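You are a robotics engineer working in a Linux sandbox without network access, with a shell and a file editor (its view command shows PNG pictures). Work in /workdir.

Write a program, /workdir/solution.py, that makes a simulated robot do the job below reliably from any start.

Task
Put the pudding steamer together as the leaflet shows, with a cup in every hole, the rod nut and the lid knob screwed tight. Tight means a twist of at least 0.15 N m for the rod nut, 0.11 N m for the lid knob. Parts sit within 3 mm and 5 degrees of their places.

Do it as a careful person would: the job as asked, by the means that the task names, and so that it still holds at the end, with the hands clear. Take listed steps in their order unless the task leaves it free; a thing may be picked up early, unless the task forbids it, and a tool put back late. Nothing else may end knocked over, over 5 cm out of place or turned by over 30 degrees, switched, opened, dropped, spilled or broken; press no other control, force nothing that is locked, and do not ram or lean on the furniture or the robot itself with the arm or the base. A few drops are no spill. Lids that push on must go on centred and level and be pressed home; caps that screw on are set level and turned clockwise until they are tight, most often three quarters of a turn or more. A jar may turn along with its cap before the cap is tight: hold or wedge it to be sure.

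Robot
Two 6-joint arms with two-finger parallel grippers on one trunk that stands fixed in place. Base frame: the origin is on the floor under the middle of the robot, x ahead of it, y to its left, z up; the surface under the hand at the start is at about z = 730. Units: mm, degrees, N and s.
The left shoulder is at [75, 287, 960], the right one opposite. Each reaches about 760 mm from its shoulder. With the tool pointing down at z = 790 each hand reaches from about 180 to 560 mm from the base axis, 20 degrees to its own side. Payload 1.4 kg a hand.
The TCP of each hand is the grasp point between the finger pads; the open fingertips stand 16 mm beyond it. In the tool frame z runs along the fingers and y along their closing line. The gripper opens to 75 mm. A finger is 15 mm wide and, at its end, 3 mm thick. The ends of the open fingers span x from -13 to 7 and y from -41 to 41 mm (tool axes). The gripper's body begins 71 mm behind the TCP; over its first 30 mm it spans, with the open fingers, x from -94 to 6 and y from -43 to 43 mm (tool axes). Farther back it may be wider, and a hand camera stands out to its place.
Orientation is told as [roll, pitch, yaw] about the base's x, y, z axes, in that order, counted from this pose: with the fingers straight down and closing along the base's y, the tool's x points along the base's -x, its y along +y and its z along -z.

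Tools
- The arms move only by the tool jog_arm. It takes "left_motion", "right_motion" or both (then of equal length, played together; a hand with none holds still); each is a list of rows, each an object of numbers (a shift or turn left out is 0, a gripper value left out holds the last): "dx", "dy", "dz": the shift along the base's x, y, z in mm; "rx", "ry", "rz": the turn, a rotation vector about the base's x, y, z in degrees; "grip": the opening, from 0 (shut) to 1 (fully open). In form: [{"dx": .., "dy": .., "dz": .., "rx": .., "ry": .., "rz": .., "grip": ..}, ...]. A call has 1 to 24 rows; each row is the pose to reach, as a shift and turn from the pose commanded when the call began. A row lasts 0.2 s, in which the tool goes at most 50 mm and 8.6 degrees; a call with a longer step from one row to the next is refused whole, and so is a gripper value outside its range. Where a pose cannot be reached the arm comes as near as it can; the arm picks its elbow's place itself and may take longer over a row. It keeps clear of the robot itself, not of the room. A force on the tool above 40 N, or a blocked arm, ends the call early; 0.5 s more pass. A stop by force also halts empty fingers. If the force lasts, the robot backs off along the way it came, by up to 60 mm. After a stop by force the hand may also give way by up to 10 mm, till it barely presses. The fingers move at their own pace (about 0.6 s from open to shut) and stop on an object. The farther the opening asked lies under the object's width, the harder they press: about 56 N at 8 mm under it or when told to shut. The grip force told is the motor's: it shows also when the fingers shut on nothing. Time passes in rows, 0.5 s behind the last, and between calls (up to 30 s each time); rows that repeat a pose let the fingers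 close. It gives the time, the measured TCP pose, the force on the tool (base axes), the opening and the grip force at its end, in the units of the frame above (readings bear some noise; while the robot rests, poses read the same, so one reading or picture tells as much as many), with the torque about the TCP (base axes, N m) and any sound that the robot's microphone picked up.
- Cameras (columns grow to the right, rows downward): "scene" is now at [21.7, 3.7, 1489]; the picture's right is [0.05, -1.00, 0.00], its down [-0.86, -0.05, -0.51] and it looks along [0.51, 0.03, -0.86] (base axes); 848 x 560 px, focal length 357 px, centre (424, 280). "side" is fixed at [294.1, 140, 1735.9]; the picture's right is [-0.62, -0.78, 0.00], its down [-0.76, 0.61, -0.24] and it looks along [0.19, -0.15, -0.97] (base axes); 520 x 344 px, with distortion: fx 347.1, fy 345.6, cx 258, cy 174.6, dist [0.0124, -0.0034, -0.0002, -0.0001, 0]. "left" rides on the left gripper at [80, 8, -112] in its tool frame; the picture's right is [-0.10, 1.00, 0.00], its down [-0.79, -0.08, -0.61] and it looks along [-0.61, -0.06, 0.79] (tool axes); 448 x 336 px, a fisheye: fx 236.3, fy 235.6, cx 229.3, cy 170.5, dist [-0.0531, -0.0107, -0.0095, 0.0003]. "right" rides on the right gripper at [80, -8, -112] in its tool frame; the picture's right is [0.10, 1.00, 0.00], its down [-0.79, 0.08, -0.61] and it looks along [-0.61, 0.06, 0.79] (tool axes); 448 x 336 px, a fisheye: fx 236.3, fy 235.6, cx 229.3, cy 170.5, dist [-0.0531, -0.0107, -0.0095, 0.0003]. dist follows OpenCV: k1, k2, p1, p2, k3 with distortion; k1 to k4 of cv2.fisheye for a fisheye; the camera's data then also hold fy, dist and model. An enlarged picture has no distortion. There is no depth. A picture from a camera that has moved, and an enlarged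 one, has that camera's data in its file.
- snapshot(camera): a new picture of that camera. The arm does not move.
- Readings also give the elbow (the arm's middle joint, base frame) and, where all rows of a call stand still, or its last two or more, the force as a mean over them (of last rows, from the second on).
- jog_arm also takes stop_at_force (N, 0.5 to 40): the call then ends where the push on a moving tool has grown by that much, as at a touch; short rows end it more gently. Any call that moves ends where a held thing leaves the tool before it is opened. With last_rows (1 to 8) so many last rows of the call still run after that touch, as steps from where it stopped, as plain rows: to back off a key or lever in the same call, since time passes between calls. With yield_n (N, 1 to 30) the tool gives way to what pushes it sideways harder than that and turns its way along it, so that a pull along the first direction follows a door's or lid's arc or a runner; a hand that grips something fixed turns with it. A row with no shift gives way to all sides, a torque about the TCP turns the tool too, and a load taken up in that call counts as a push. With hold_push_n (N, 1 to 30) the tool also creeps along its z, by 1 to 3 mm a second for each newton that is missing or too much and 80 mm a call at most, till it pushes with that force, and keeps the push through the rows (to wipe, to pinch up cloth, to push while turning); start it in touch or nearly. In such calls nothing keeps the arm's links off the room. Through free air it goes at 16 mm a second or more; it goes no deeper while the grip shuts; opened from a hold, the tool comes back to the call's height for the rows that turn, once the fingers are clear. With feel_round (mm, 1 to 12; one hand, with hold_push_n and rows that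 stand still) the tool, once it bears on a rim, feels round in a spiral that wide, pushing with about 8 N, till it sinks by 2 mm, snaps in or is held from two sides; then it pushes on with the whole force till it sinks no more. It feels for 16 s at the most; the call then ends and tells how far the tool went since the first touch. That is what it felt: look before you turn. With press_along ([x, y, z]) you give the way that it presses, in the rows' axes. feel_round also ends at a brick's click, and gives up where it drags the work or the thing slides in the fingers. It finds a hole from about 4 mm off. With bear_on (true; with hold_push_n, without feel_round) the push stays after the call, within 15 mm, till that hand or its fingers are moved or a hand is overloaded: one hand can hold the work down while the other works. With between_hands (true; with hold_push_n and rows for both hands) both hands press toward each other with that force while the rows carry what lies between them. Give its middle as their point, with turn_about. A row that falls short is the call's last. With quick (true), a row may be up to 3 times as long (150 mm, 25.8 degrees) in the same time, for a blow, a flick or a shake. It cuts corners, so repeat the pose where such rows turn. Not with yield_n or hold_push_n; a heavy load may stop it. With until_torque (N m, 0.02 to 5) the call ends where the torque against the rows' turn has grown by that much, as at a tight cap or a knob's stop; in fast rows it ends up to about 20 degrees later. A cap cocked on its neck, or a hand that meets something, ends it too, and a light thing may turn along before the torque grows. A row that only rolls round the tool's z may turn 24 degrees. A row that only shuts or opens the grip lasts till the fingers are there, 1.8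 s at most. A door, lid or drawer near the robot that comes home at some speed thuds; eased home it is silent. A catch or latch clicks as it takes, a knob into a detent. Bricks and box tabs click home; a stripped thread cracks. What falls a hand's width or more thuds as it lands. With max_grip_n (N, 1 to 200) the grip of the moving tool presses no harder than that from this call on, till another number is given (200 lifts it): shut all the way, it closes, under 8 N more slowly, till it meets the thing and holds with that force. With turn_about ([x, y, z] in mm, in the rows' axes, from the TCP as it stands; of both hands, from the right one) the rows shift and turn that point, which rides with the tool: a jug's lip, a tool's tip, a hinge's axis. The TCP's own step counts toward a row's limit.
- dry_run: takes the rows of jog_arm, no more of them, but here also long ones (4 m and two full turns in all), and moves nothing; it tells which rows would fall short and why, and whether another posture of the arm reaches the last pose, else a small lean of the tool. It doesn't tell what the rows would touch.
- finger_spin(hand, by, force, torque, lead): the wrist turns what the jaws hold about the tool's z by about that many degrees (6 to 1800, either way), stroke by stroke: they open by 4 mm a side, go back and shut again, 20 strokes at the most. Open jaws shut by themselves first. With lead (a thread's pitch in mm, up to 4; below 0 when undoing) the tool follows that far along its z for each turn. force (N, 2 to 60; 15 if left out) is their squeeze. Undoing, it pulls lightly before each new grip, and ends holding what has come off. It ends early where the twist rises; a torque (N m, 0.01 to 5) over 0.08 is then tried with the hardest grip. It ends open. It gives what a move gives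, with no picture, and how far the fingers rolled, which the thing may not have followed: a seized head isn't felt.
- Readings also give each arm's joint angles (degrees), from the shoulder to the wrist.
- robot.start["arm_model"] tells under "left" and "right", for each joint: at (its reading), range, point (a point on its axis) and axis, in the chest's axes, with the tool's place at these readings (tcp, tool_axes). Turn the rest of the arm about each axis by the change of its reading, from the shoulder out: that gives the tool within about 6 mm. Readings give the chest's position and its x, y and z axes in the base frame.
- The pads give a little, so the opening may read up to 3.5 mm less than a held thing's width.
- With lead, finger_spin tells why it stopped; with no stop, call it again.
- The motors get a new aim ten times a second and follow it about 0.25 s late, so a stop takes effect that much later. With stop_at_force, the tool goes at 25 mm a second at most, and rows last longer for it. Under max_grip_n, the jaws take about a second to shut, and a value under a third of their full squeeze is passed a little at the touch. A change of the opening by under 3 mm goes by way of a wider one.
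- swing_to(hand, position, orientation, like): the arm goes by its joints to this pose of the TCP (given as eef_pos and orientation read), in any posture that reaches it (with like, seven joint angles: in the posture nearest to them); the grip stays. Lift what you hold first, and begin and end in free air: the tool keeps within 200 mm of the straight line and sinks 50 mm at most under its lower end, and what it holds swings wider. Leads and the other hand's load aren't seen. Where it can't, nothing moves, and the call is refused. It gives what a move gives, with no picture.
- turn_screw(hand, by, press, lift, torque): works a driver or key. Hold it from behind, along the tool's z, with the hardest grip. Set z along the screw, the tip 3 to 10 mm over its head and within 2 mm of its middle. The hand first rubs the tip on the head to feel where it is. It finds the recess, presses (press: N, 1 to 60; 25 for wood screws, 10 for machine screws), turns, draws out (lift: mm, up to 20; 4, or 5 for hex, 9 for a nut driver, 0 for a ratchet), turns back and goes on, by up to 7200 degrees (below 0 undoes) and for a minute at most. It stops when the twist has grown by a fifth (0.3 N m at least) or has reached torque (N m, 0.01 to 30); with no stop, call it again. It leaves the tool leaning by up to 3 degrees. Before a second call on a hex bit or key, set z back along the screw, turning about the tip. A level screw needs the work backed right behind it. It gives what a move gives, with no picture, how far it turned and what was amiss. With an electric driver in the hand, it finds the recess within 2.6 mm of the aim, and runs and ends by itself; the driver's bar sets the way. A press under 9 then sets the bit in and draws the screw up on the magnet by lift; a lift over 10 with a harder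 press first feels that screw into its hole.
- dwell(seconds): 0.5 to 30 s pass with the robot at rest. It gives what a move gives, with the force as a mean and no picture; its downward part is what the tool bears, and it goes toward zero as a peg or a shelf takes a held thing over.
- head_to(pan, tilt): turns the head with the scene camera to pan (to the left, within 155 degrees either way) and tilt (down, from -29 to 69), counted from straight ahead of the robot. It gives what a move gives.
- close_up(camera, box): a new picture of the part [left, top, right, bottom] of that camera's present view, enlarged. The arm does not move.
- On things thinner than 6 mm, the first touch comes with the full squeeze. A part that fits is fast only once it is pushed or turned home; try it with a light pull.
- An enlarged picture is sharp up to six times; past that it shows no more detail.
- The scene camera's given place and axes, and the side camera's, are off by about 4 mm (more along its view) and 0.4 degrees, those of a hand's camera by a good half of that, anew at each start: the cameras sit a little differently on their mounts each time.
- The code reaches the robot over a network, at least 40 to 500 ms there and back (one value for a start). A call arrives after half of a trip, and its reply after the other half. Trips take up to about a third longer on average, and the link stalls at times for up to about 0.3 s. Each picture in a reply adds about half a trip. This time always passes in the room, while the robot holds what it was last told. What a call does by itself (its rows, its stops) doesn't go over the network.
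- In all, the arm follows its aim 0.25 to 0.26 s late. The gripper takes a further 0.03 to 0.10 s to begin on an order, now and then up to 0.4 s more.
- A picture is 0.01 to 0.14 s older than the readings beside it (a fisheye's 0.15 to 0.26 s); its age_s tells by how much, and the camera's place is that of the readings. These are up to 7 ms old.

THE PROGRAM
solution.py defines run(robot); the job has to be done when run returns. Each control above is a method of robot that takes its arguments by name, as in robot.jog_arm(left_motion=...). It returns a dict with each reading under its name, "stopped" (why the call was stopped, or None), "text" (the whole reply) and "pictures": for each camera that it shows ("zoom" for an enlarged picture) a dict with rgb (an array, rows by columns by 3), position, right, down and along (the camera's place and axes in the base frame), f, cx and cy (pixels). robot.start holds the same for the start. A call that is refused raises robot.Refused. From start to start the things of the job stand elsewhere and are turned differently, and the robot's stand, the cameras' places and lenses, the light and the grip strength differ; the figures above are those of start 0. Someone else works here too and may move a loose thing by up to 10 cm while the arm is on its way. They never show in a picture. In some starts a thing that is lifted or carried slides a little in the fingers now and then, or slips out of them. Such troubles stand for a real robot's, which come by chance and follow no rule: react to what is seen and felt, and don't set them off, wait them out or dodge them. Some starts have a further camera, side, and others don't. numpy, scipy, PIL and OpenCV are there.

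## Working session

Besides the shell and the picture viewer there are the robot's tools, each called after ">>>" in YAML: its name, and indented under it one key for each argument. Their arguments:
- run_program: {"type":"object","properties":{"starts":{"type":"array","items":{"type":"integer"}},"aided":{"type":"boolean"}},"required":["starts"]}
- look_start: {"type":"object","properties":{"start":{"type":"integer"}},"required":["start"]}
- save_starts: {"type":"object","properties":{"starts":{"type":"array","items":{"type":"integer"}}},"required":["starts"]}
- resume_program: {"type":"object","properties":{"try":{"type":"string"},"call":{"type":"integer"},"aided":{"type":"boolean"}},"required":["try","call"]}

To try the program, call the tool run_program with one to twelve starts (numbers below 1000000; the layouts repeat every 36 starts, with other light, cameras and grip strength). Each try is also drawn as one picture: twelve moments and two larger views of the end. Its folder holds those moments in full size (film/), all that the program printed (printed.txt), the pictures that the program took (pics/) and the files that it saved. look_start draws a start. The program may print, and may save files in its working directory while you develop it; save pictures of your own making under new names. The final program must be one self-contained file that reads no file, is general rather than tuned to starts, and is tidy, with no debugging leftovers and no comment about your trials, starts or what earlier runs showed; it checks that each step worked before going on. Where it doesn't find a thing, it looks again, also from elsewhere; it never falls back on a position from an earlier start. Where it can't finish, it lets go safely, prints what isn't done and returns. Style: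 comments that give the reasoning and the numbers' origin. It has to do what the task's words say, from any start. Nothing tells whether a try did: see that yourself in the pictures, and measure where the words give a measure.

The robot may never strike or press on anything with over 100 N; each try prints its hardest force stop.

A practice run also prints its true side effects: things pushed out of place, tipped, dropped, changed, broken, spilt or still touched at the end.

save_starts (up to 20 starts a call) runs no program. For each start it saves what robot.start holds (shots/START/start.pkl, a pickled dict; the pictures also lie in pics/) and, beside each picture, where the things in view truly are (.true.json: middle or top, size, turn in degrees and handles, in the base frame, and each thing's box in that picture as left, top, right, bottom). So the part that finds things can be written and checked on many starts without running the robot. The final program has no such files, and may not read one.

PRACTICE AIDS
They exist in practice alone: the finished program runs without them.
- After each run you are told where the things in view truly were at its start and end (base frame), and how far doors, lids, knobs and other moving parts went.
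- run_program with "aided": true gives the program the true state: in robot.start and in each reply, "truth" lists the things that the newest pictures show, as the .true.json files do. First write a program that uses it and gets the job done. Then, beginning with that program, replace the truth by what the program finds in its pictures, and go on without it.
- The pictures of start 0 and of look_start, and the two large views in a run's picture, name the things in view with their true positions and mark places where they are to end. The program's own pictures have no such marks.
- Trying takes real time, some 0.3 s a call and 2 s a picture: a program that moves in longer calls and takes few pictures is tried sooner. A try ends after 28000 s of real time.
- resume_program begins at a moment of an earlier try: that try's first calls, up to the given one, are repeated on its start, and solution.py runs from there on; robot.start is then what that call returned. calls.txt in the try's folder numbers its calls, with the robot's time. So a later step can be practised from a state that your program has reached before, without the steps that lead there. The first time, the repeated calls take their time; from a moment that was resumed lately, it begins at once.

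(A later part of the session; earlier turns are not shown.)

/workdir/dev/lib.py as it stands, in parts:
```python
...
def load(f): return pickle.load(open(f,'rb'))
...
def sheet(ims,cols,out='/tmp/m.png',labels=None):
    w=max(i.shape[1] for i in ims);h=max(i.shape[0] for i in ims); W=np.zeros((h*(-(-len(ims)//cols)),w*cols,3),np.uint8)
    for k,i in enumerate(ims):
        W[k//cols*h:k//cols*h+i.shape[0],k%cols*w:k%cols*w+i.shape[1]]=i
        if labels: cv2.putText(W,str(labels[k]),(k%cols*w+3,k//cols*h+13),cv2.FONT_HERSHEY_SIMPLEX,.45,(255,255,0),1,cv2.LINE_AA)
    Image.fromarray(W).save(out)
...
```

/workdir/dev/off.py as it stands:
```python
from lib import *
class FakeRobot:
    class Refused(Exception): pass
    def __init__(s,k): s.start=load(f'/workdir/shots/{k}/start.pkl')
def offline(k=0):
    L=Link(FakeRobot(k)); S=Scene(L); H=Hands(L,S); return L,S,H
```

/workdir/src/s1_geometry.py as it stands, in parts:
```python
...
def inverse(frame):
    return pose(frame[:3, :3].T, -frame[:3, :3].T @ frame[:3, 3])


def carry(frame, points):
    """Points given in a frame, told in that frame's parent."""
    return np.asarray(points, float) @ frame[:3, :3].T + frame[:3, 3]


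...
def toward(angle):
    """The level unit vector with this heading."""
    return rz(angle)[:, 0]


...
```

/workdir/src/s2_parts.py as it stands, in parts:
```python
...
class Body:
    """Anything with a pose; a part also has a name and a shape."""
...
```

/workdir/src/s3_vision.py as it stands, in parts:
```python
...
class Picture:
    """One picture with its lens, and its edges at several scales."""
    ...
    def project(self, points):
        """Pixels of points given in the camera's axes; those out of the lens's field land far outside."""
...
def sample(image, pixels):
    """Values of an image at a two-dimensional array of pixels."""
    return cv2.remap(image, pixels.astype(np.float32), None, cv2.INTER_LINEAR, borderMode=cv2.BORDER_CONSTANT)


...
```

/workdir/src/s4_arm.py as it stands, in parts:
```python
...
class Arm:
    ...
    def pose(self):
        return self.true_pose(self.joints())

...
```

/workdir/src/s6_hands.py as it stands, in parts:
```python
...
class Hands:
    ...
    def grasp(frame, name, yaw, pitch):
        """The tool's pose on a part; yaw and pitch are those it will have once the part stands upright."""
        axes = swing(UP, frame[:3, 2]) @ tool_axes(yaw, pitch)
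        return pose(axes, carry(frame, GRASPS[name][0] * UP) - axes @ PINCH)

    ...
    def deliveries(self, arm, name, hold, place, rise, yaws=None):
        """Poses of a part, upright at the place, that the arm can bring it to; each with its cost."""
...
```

View /tmp/m.png

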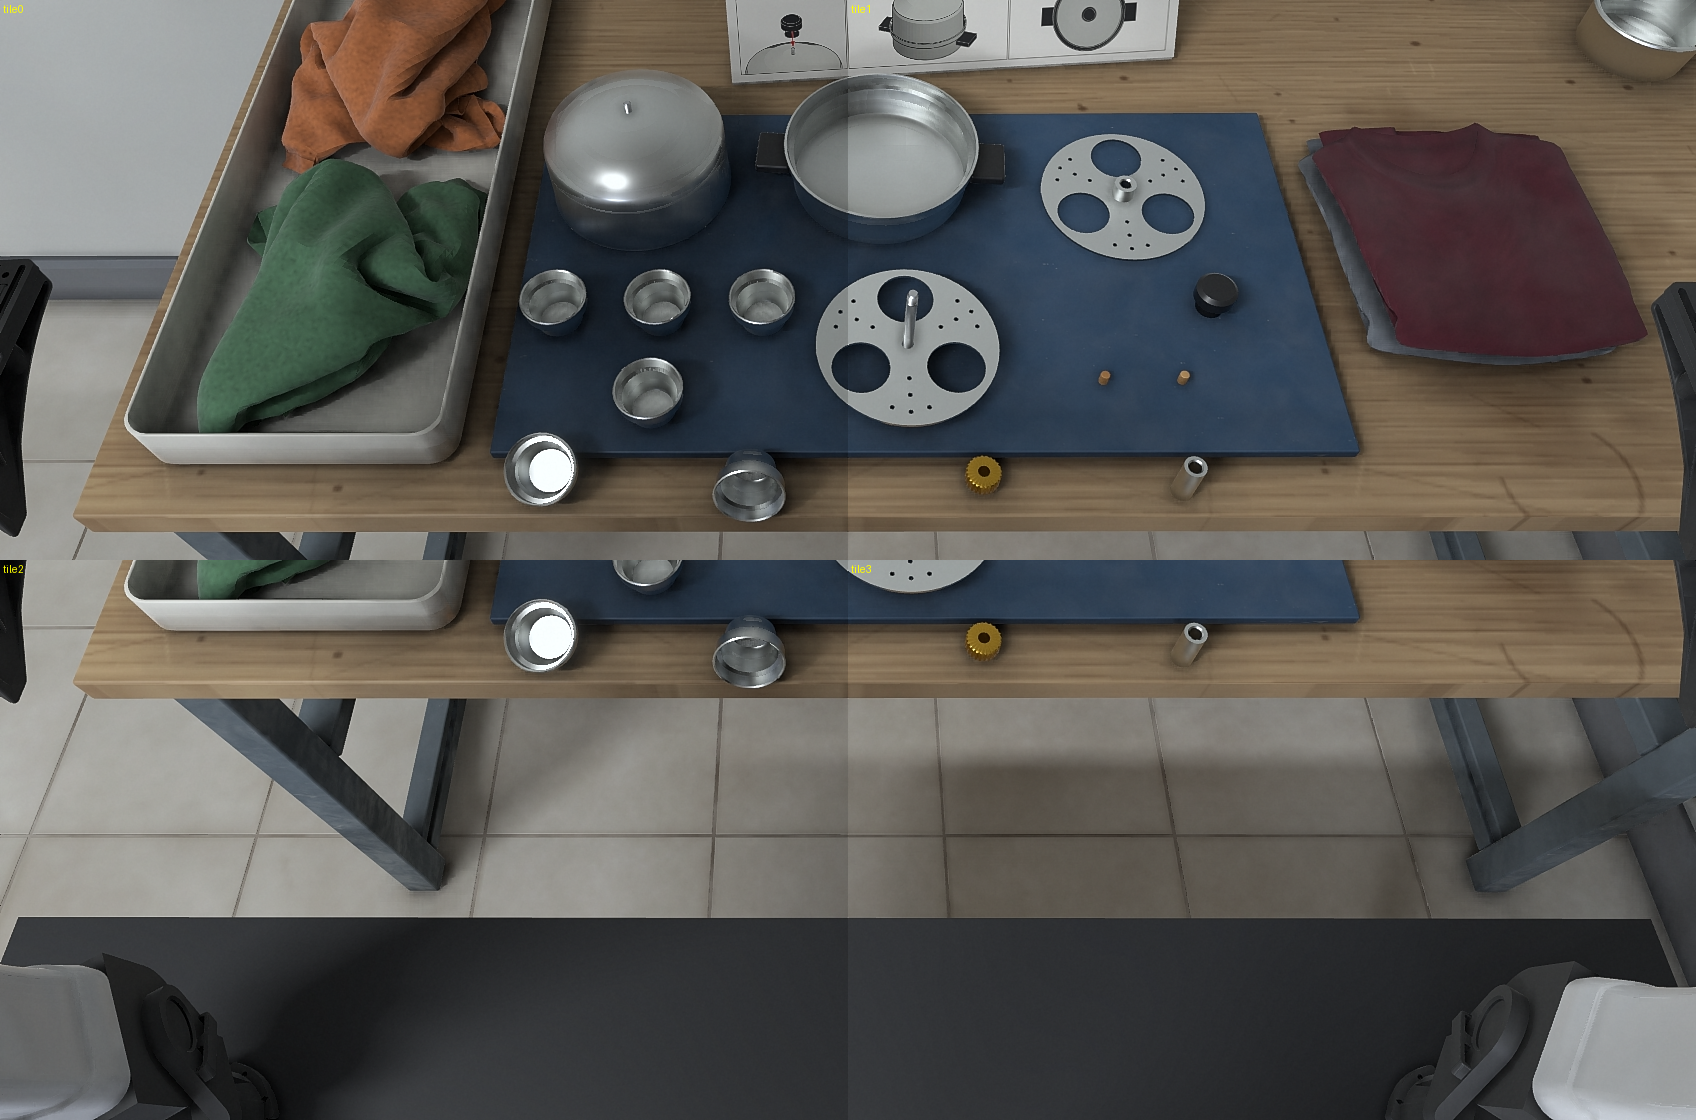

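View /tmp/m2.png

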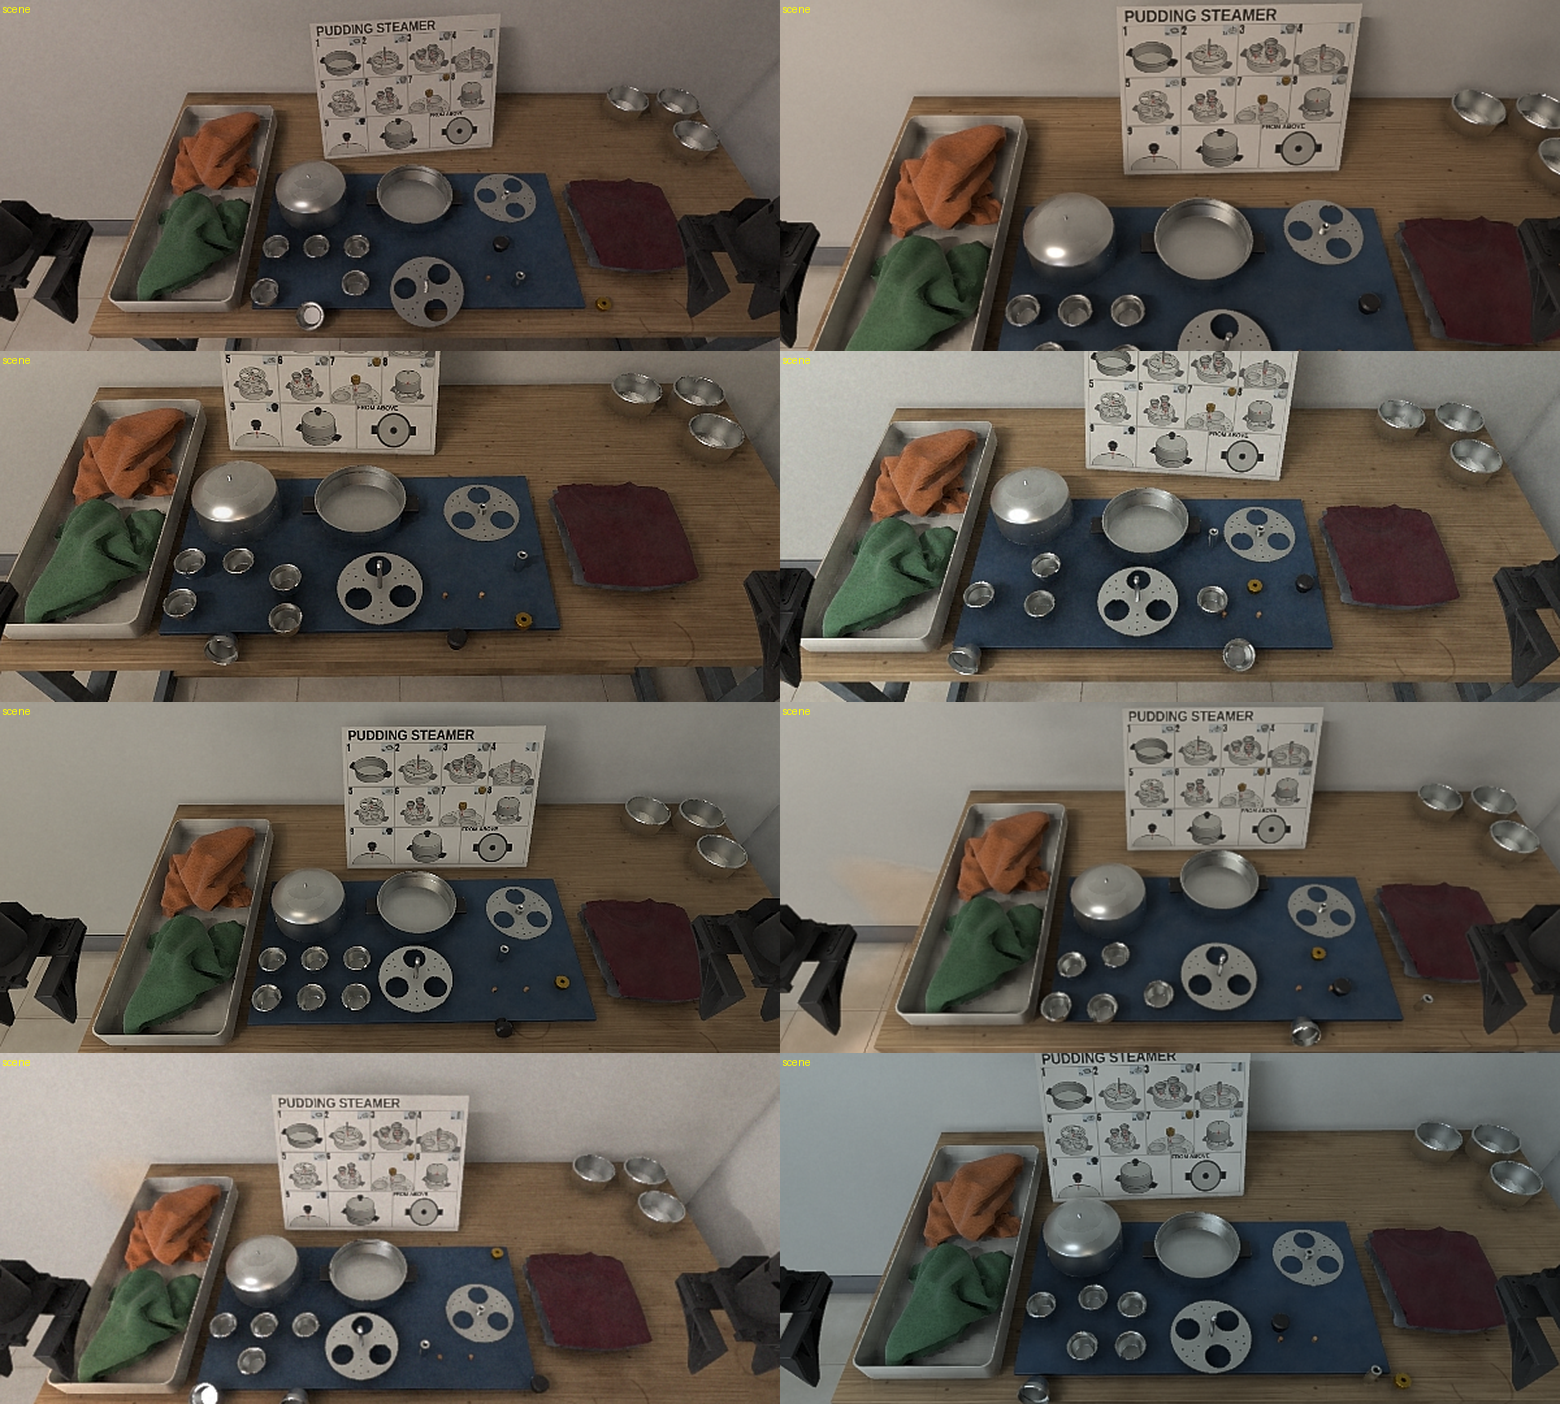

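```bash
cd /workdir/dev; cat > t12.py <<'E'
from lib import *
ims=[]
for k in (1,3,16,18,19,17):
    D=f'../runs/010_start{k}/'; T=[load(D+f'tile{i}.pkl') for i in range(4)]; w=load(D+'scene.pkl')
    if k==1: print({a:b for a,b in T[0].items() if a not in('rgb','truth')},{a:b for a,b in T[1].items() if a in('f','cx','cy')},{a:b for a,b in w.items() if a not in('rgb','truth')})
    im=np.hstack([T[0]['rgb'],T[1]['rgb']]); im2=np.hstack([T[2]['rgb'],T[3]['rgb']]); dy=int(round(T[0]['cy']-T[2]['cy'])); im=np.vstack([im[:dy],im2])
    P=Picture(dict(T[0],rgb=im)); b=[t for t in w['truth'] if 'board' in t['name']]; c=np.array(b[0]['centre']) if b else None
    x,y=np.meshgrid(np.arange(230,-260,-1.),np.arange(390,-390,-1.),indexing='ij'); g=np.dstack([x+c[0],y+c[1],0*x+742])
    o=sample(im,P.project(carry(inverse(P.pose),g))); l=np.log(cv2.GaussianBlur(o.astype(np.float32),(0,0),1)+3); ch=l[...,0]-l[...,2]; br=l.mean(2)
    on=(abs(x)<170)&(abs(y)<320); fr=(x<-180)&(x>-215)&(abs(y)<320); cb,cw=np.median(ch[on]),np.median(ch[fr]); t=(ch-cb)/(cw-cb); bb=br-np.median(br[on]); print(k,cb,cw,np.median(br[fr])-np.median(br[on]))
    ims+=[o,cv2.applyColorMap(np.uint8(np.clip(t/2,0,1)*255),cv2.COLORMAP_TURBO)[...,::-1],cv2.applyColorMap(np.uint8(np.clip((bb+1)/3,0,1)*255),cv2.COLORMAP_TURBO)[...,::-1]]
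sheet([cv2.resize(i,None,fx=.75,fy=.75,interpolation=cv2.INTER_AREA) for i in ims[:15]],3)
E
rm -f /tmp/m*.png; python3 t12.py
```

```text
{'position': array([  26.8,    0.1, 1494.5]), 'right': array([ 0., -1.,  0.]), 'down': array([-0.82, -0.  , -0.57]), 'along': array([ 0.57,  0.  , -0.82]), 'f': 966.4, 'cx': 820.5, 'cy': 296.6, 'age_s': 0.11, 'read': {'left': array([[  -1.  ,   -0.  ,   -0.01,  228.3 ],
       [  -0.  ,    1.  ,    0.01,  429.6 ],
       [   0.01,    0.01,   -1.  , 1000.  ],
       [   0.  ,    0.  ,    0.  ,    1.  ]]), 'right': array([[  -1.  ,    0.  ,   -0.  ,  232.  ],
       [   0.  ,    1.  ,   -0.02, -433.5 ],
       [   0.  ,   -0.02,   -1.  ,  998.8 ],
       [   0.  ,    0.  ,    0.  ,    1.  ]])}, 'q': {'left': array([-31.1,  -4.9, 104.8,  80.2,  90.6, -30.9]), 'right': array([-31.2,  -4.3, 104.5,  79.4,  90.9, -31. ])}, 'width': {'left': 75.0, 'right': 75.0}} {'f': 966.4, 'cx': -27.0, 'cy': 296.6} {'position': array([  26.8,    0.1, 1494.5]), 'right': array([ 0., -1.,  0.]), 'down': array([-0.82, -0.  , -0.57]), 'along': array([ 0.57,  0.  , -0.82]), 'f': 319.2, 'cx': 424.0, 'cy': 280.0, 'age_s': 0.098, 'read': {'left': array([[  -1.  ,   -0.  ,   -0.01,  228.3 ],
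       [  -0.  ,    1.  ,    0.01,  429.6 ],
       [   0.01,    0.01,   -1.  , 1000.  ],
       [   0.  ,    0.  ,    0.  ,    1.  ]]), 'right': array([[  -1.  ,    0.  ,   -0.  ,  232.  ],
       [   0.  ,    1.  ,   -0.02, -433.5 ],
       [   0.  ,   -0.02,   -1.  ,  998.8 ],
       [   0.  ,    0.  ,    0.  ,    1.  ]])}, 'q': {'left': array([-31.1,  -4.9, 104.8,  80.2,  90.6, -30.9]), 'right': array([-31.2,  -4.3, 104.5,  79.4,  90.9, -31. ])}, 'width': {'left': 75.0, 'right': 75.0}}Traceback (most recent call last):
  File "/workdir/dev/t12.py", line 8, in <module>
    x,y=np.meshgrid(np.arange(230,-260,-1.),np.arange(390,-390,-1.),indexing='ij'); g=np.dstack([x+c[0],y+c[1],0*x+742])
                                                                                                   ~^^^
TypeError: 'NoneType' object is not subscriptable
```

View /tmp/m.png

```text
The path /tmp/m.png does not exist. Please provide a valid path.
```

```bash
cd /workdir/dev; sed -i "s|c=np.array(b\[0\]\['centre'\]) if b else None|c=np.array(b[0]['centre']) if b else np.array([t for t in w['truth'] if t['name']=='steamer pan'][0]['centre'])-[75,0,0]|; /if k==1: print/d" t12.py; python3 t12.py
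```

```text
1 -0.3121884 0.56984735 0.4396181
3 -0.27400398 0.56203914 -0.12002134
16 -0.45122743 0.33302116 0.02687502
18 -0.29712152 0.49699855 0.30861044
19 -0.5287857 0.35206318 0.40918064
17 -0.33365822 -0.39087248 0.05094385
```

View /tmp/m.png

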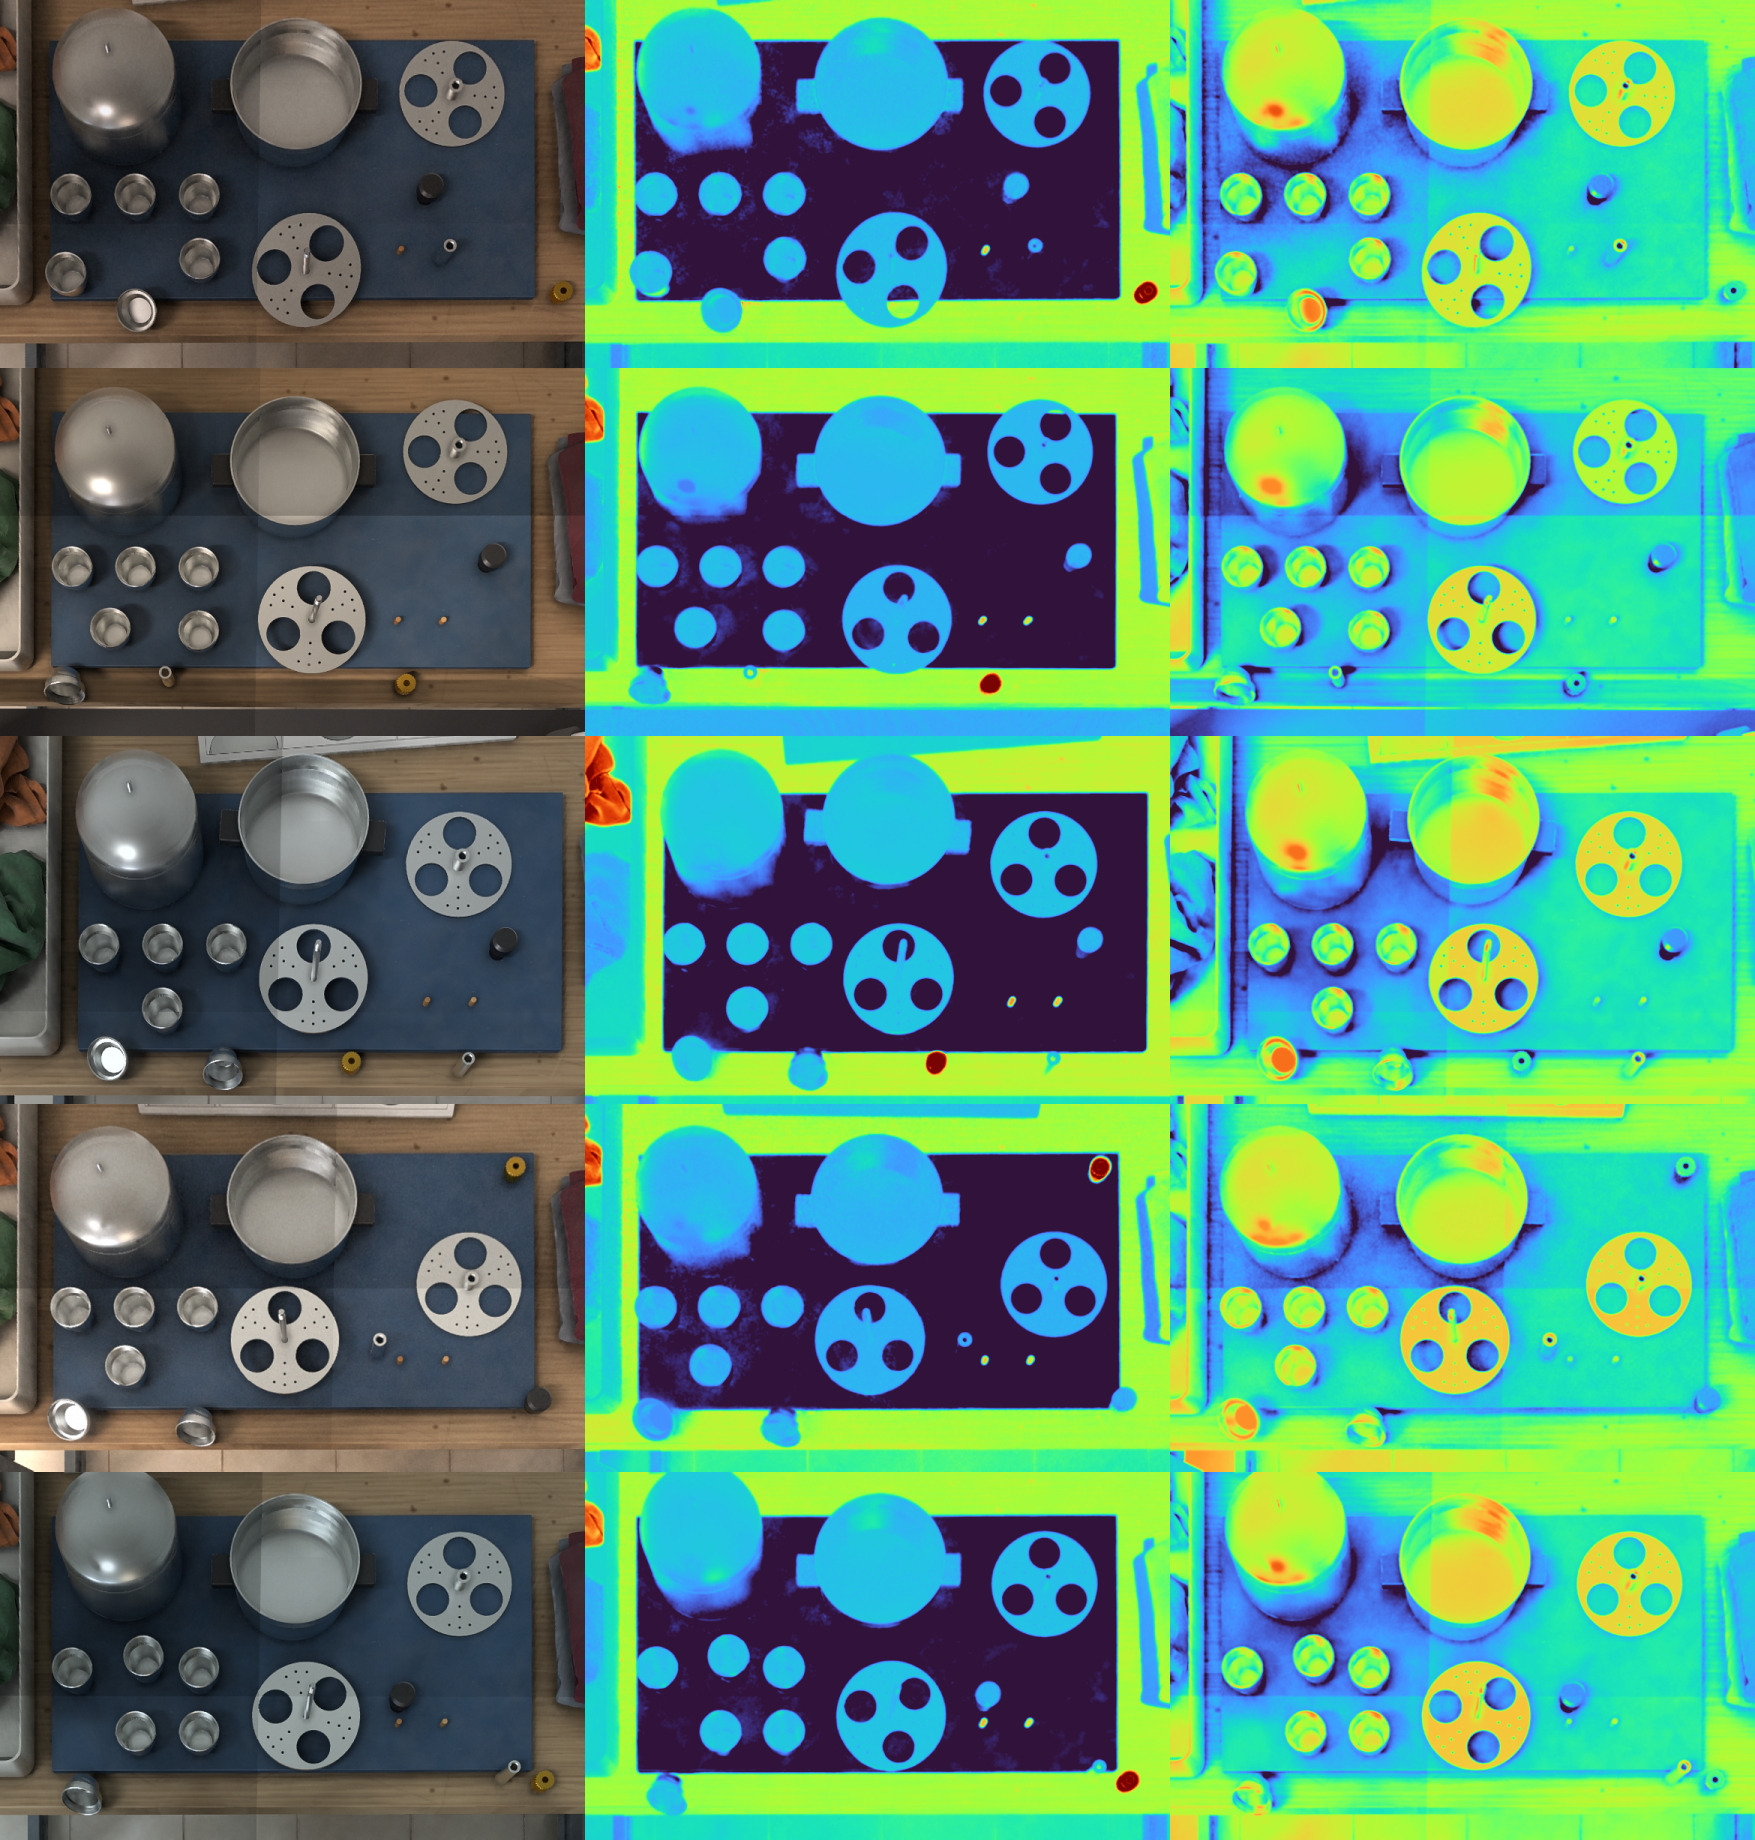

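```bash
cd /workdir/dev; cat > t13.py <<'E'
from off import *
L,S,H=offline(0); arm=H.arms[0]
t0=time.time()
for d in (500,540,570,600):
  P=arm.shoulder*[1,1,0]+d*toward(-35)+742*UP
  S.board=Body(pose(place=P),'board'); pan=Body(pose(rz(90),P),'pan')
  print('d',d)
  for phi in range(0,181,20):
    foot=Body(pose(rz(-35+phi),P+2.4*UP),'footed tier'); cups=[Body(pose(place=carry(foot.pose,[*h,5.9])),'cup') for h in HOLES[1:]]
    S.parts=[pan,foot]+cups; place=carry(foot.pose,[*HOLES[0],5.9]); row=[]
    for pitch in range(0,46,5):
        c=Body(pose(),'cup'); hold=inverse(H.grasp(c.pose,'cup',0,pitch)); e=H.deliveries(arm,'cup',hold,place,45)
        row.append('%5.1f'%e[0][0] if e else '    -')
    print('  phi',phi,' '.join(row))
print(time.time()-t0)
E
python3 t13.py
```

```text
d 500
  phi 0     -     -     -     -   0.0   0.0   0.5   0.5   0.5   0.0
  phi 20     -     -     -     -   0.0   0.0   0.0   0.0   0.0   0.0
  phi 40     -     -     -     -   0.0   0.5   0.5   0.5   0.5   0.5
  phi 60     -     -     -   0.5   1.0   1.0   1.0   1.0   1.0   1.0
  phi 80   3.0   3.0   1.5   1.0   1.5   1.5   2.0   2.0   2.0   2.0
  phi 100   2.5   2.0   2.0   1.5   2.0   2.0   1.5   1.5   1.5   1.5
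  phi 120   2.0   1.5   1.5   1.5   1.5   1.5   1.0   0.5   0.5   0.5
  phi 140   1.0   0.5   0.5   0.5   0.5   0.5   0.5   0.0   0.0   0.0
  phi 160   0.0   0.0   0.0   0.0   0.0   0.0   0.0   0.0   0.0   0.0
  phi 180   0.0   0.0   0.0   0.0   0.0   0.0   0.0   0.0   0.0   0.0
d 540
  phi 0     -     -     -     -     -     -   0.5   0.5   0.5   0.0
  phi 20     -     -     -     -     -     -   0.0   0.0   0.0   0.0
  phi 40     -     -     -     -     -   0.5   0.5   0.5   0.5   0.5
  phi 60     -     -     -     -     -   1.0   1.0   1.0   1.0   1.0
  phi 80     -     -     -     -   4.5   1.5   2.0   2.0   2.0   2.0
  phi 100     -     -     -     -   6.0   2.0   1.5   1.5   1.5   1.5
  phi 120     -     -     -   1.5   1.5   1.5   1.0   0.5   0.5   0.5
  phi 140   5.8   4.2   0.5   0.5   0.5   0.5   0.5   0.0   0.0   0.0
  phi 160   7.4   5.8   0.0   0.0   0.0   0.0   0.0   0.0   0.0   0.0
  phi 180  11.0   6.5   0.0   0.0   0.0   0.0   0.0   0.0   0.0   0.0
d 570
  phi 0     -     -     -     -     -     -     -   0.5   0.5   0.0
  phi 20     -     -     -     -     -     -     -   0.0   0.0   0.0
  phi 40     -     -     -     -     -     -     -   0.5   0.5   0.5
  phi 60     -     -     -     -     -     -   6.0   1.0   1.0   1.0
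  phi 80     -     -     -     -     -     -   6.5   5.5   4.3   2.0
  phi 100     -     -     -     -     -   6.0   1.5   1.5   1.5   1.5
  phi 120     -     -     -     -   6.5   1.0   1.0   0.5   0.5   0.5
  phi 140     -     -     -     -   0.5   0.5   0.5   0.0   0.0   0.0
  phi 160     -     -     -   0.0   0.0   0.0   0.0   0.0   0.0   0.0
  phi 180     -     -     -   0.0   0.0   0.0   0.0   0.0   0.0   0.0
d 600
  phi 0     -     -     -     -     -     -     -     -   6.0   0.0
  phi 20     -     -     -     -     -     -     -     -   0.0   0.0
  phi 40     -     -     -     -     -     -     -     -   0.5   0.5
  phi 60     -     -     -     -     -     -     -   6.0   1.0   1.0
  phi 80     -     -     -     -     -     -     -   6.0   6.0   4.3
  phi 100     -     -     -     -     -     -   6.0   2.2   1.5   1.5
  phi 120     -     -     -     -     -     -   1.0   0.5   0.5   0.5
  phi 140     -     -     -     -     -   0.5   0.5   0.0   0.0   0.0
  phi 160     -     -     -     -     -   0.0   0.0   0.0   0.0   0.0
  phi 180     -     -     -     -     -   0.0   0.0   0.0   0.0   0.0
5.479605197906494
```

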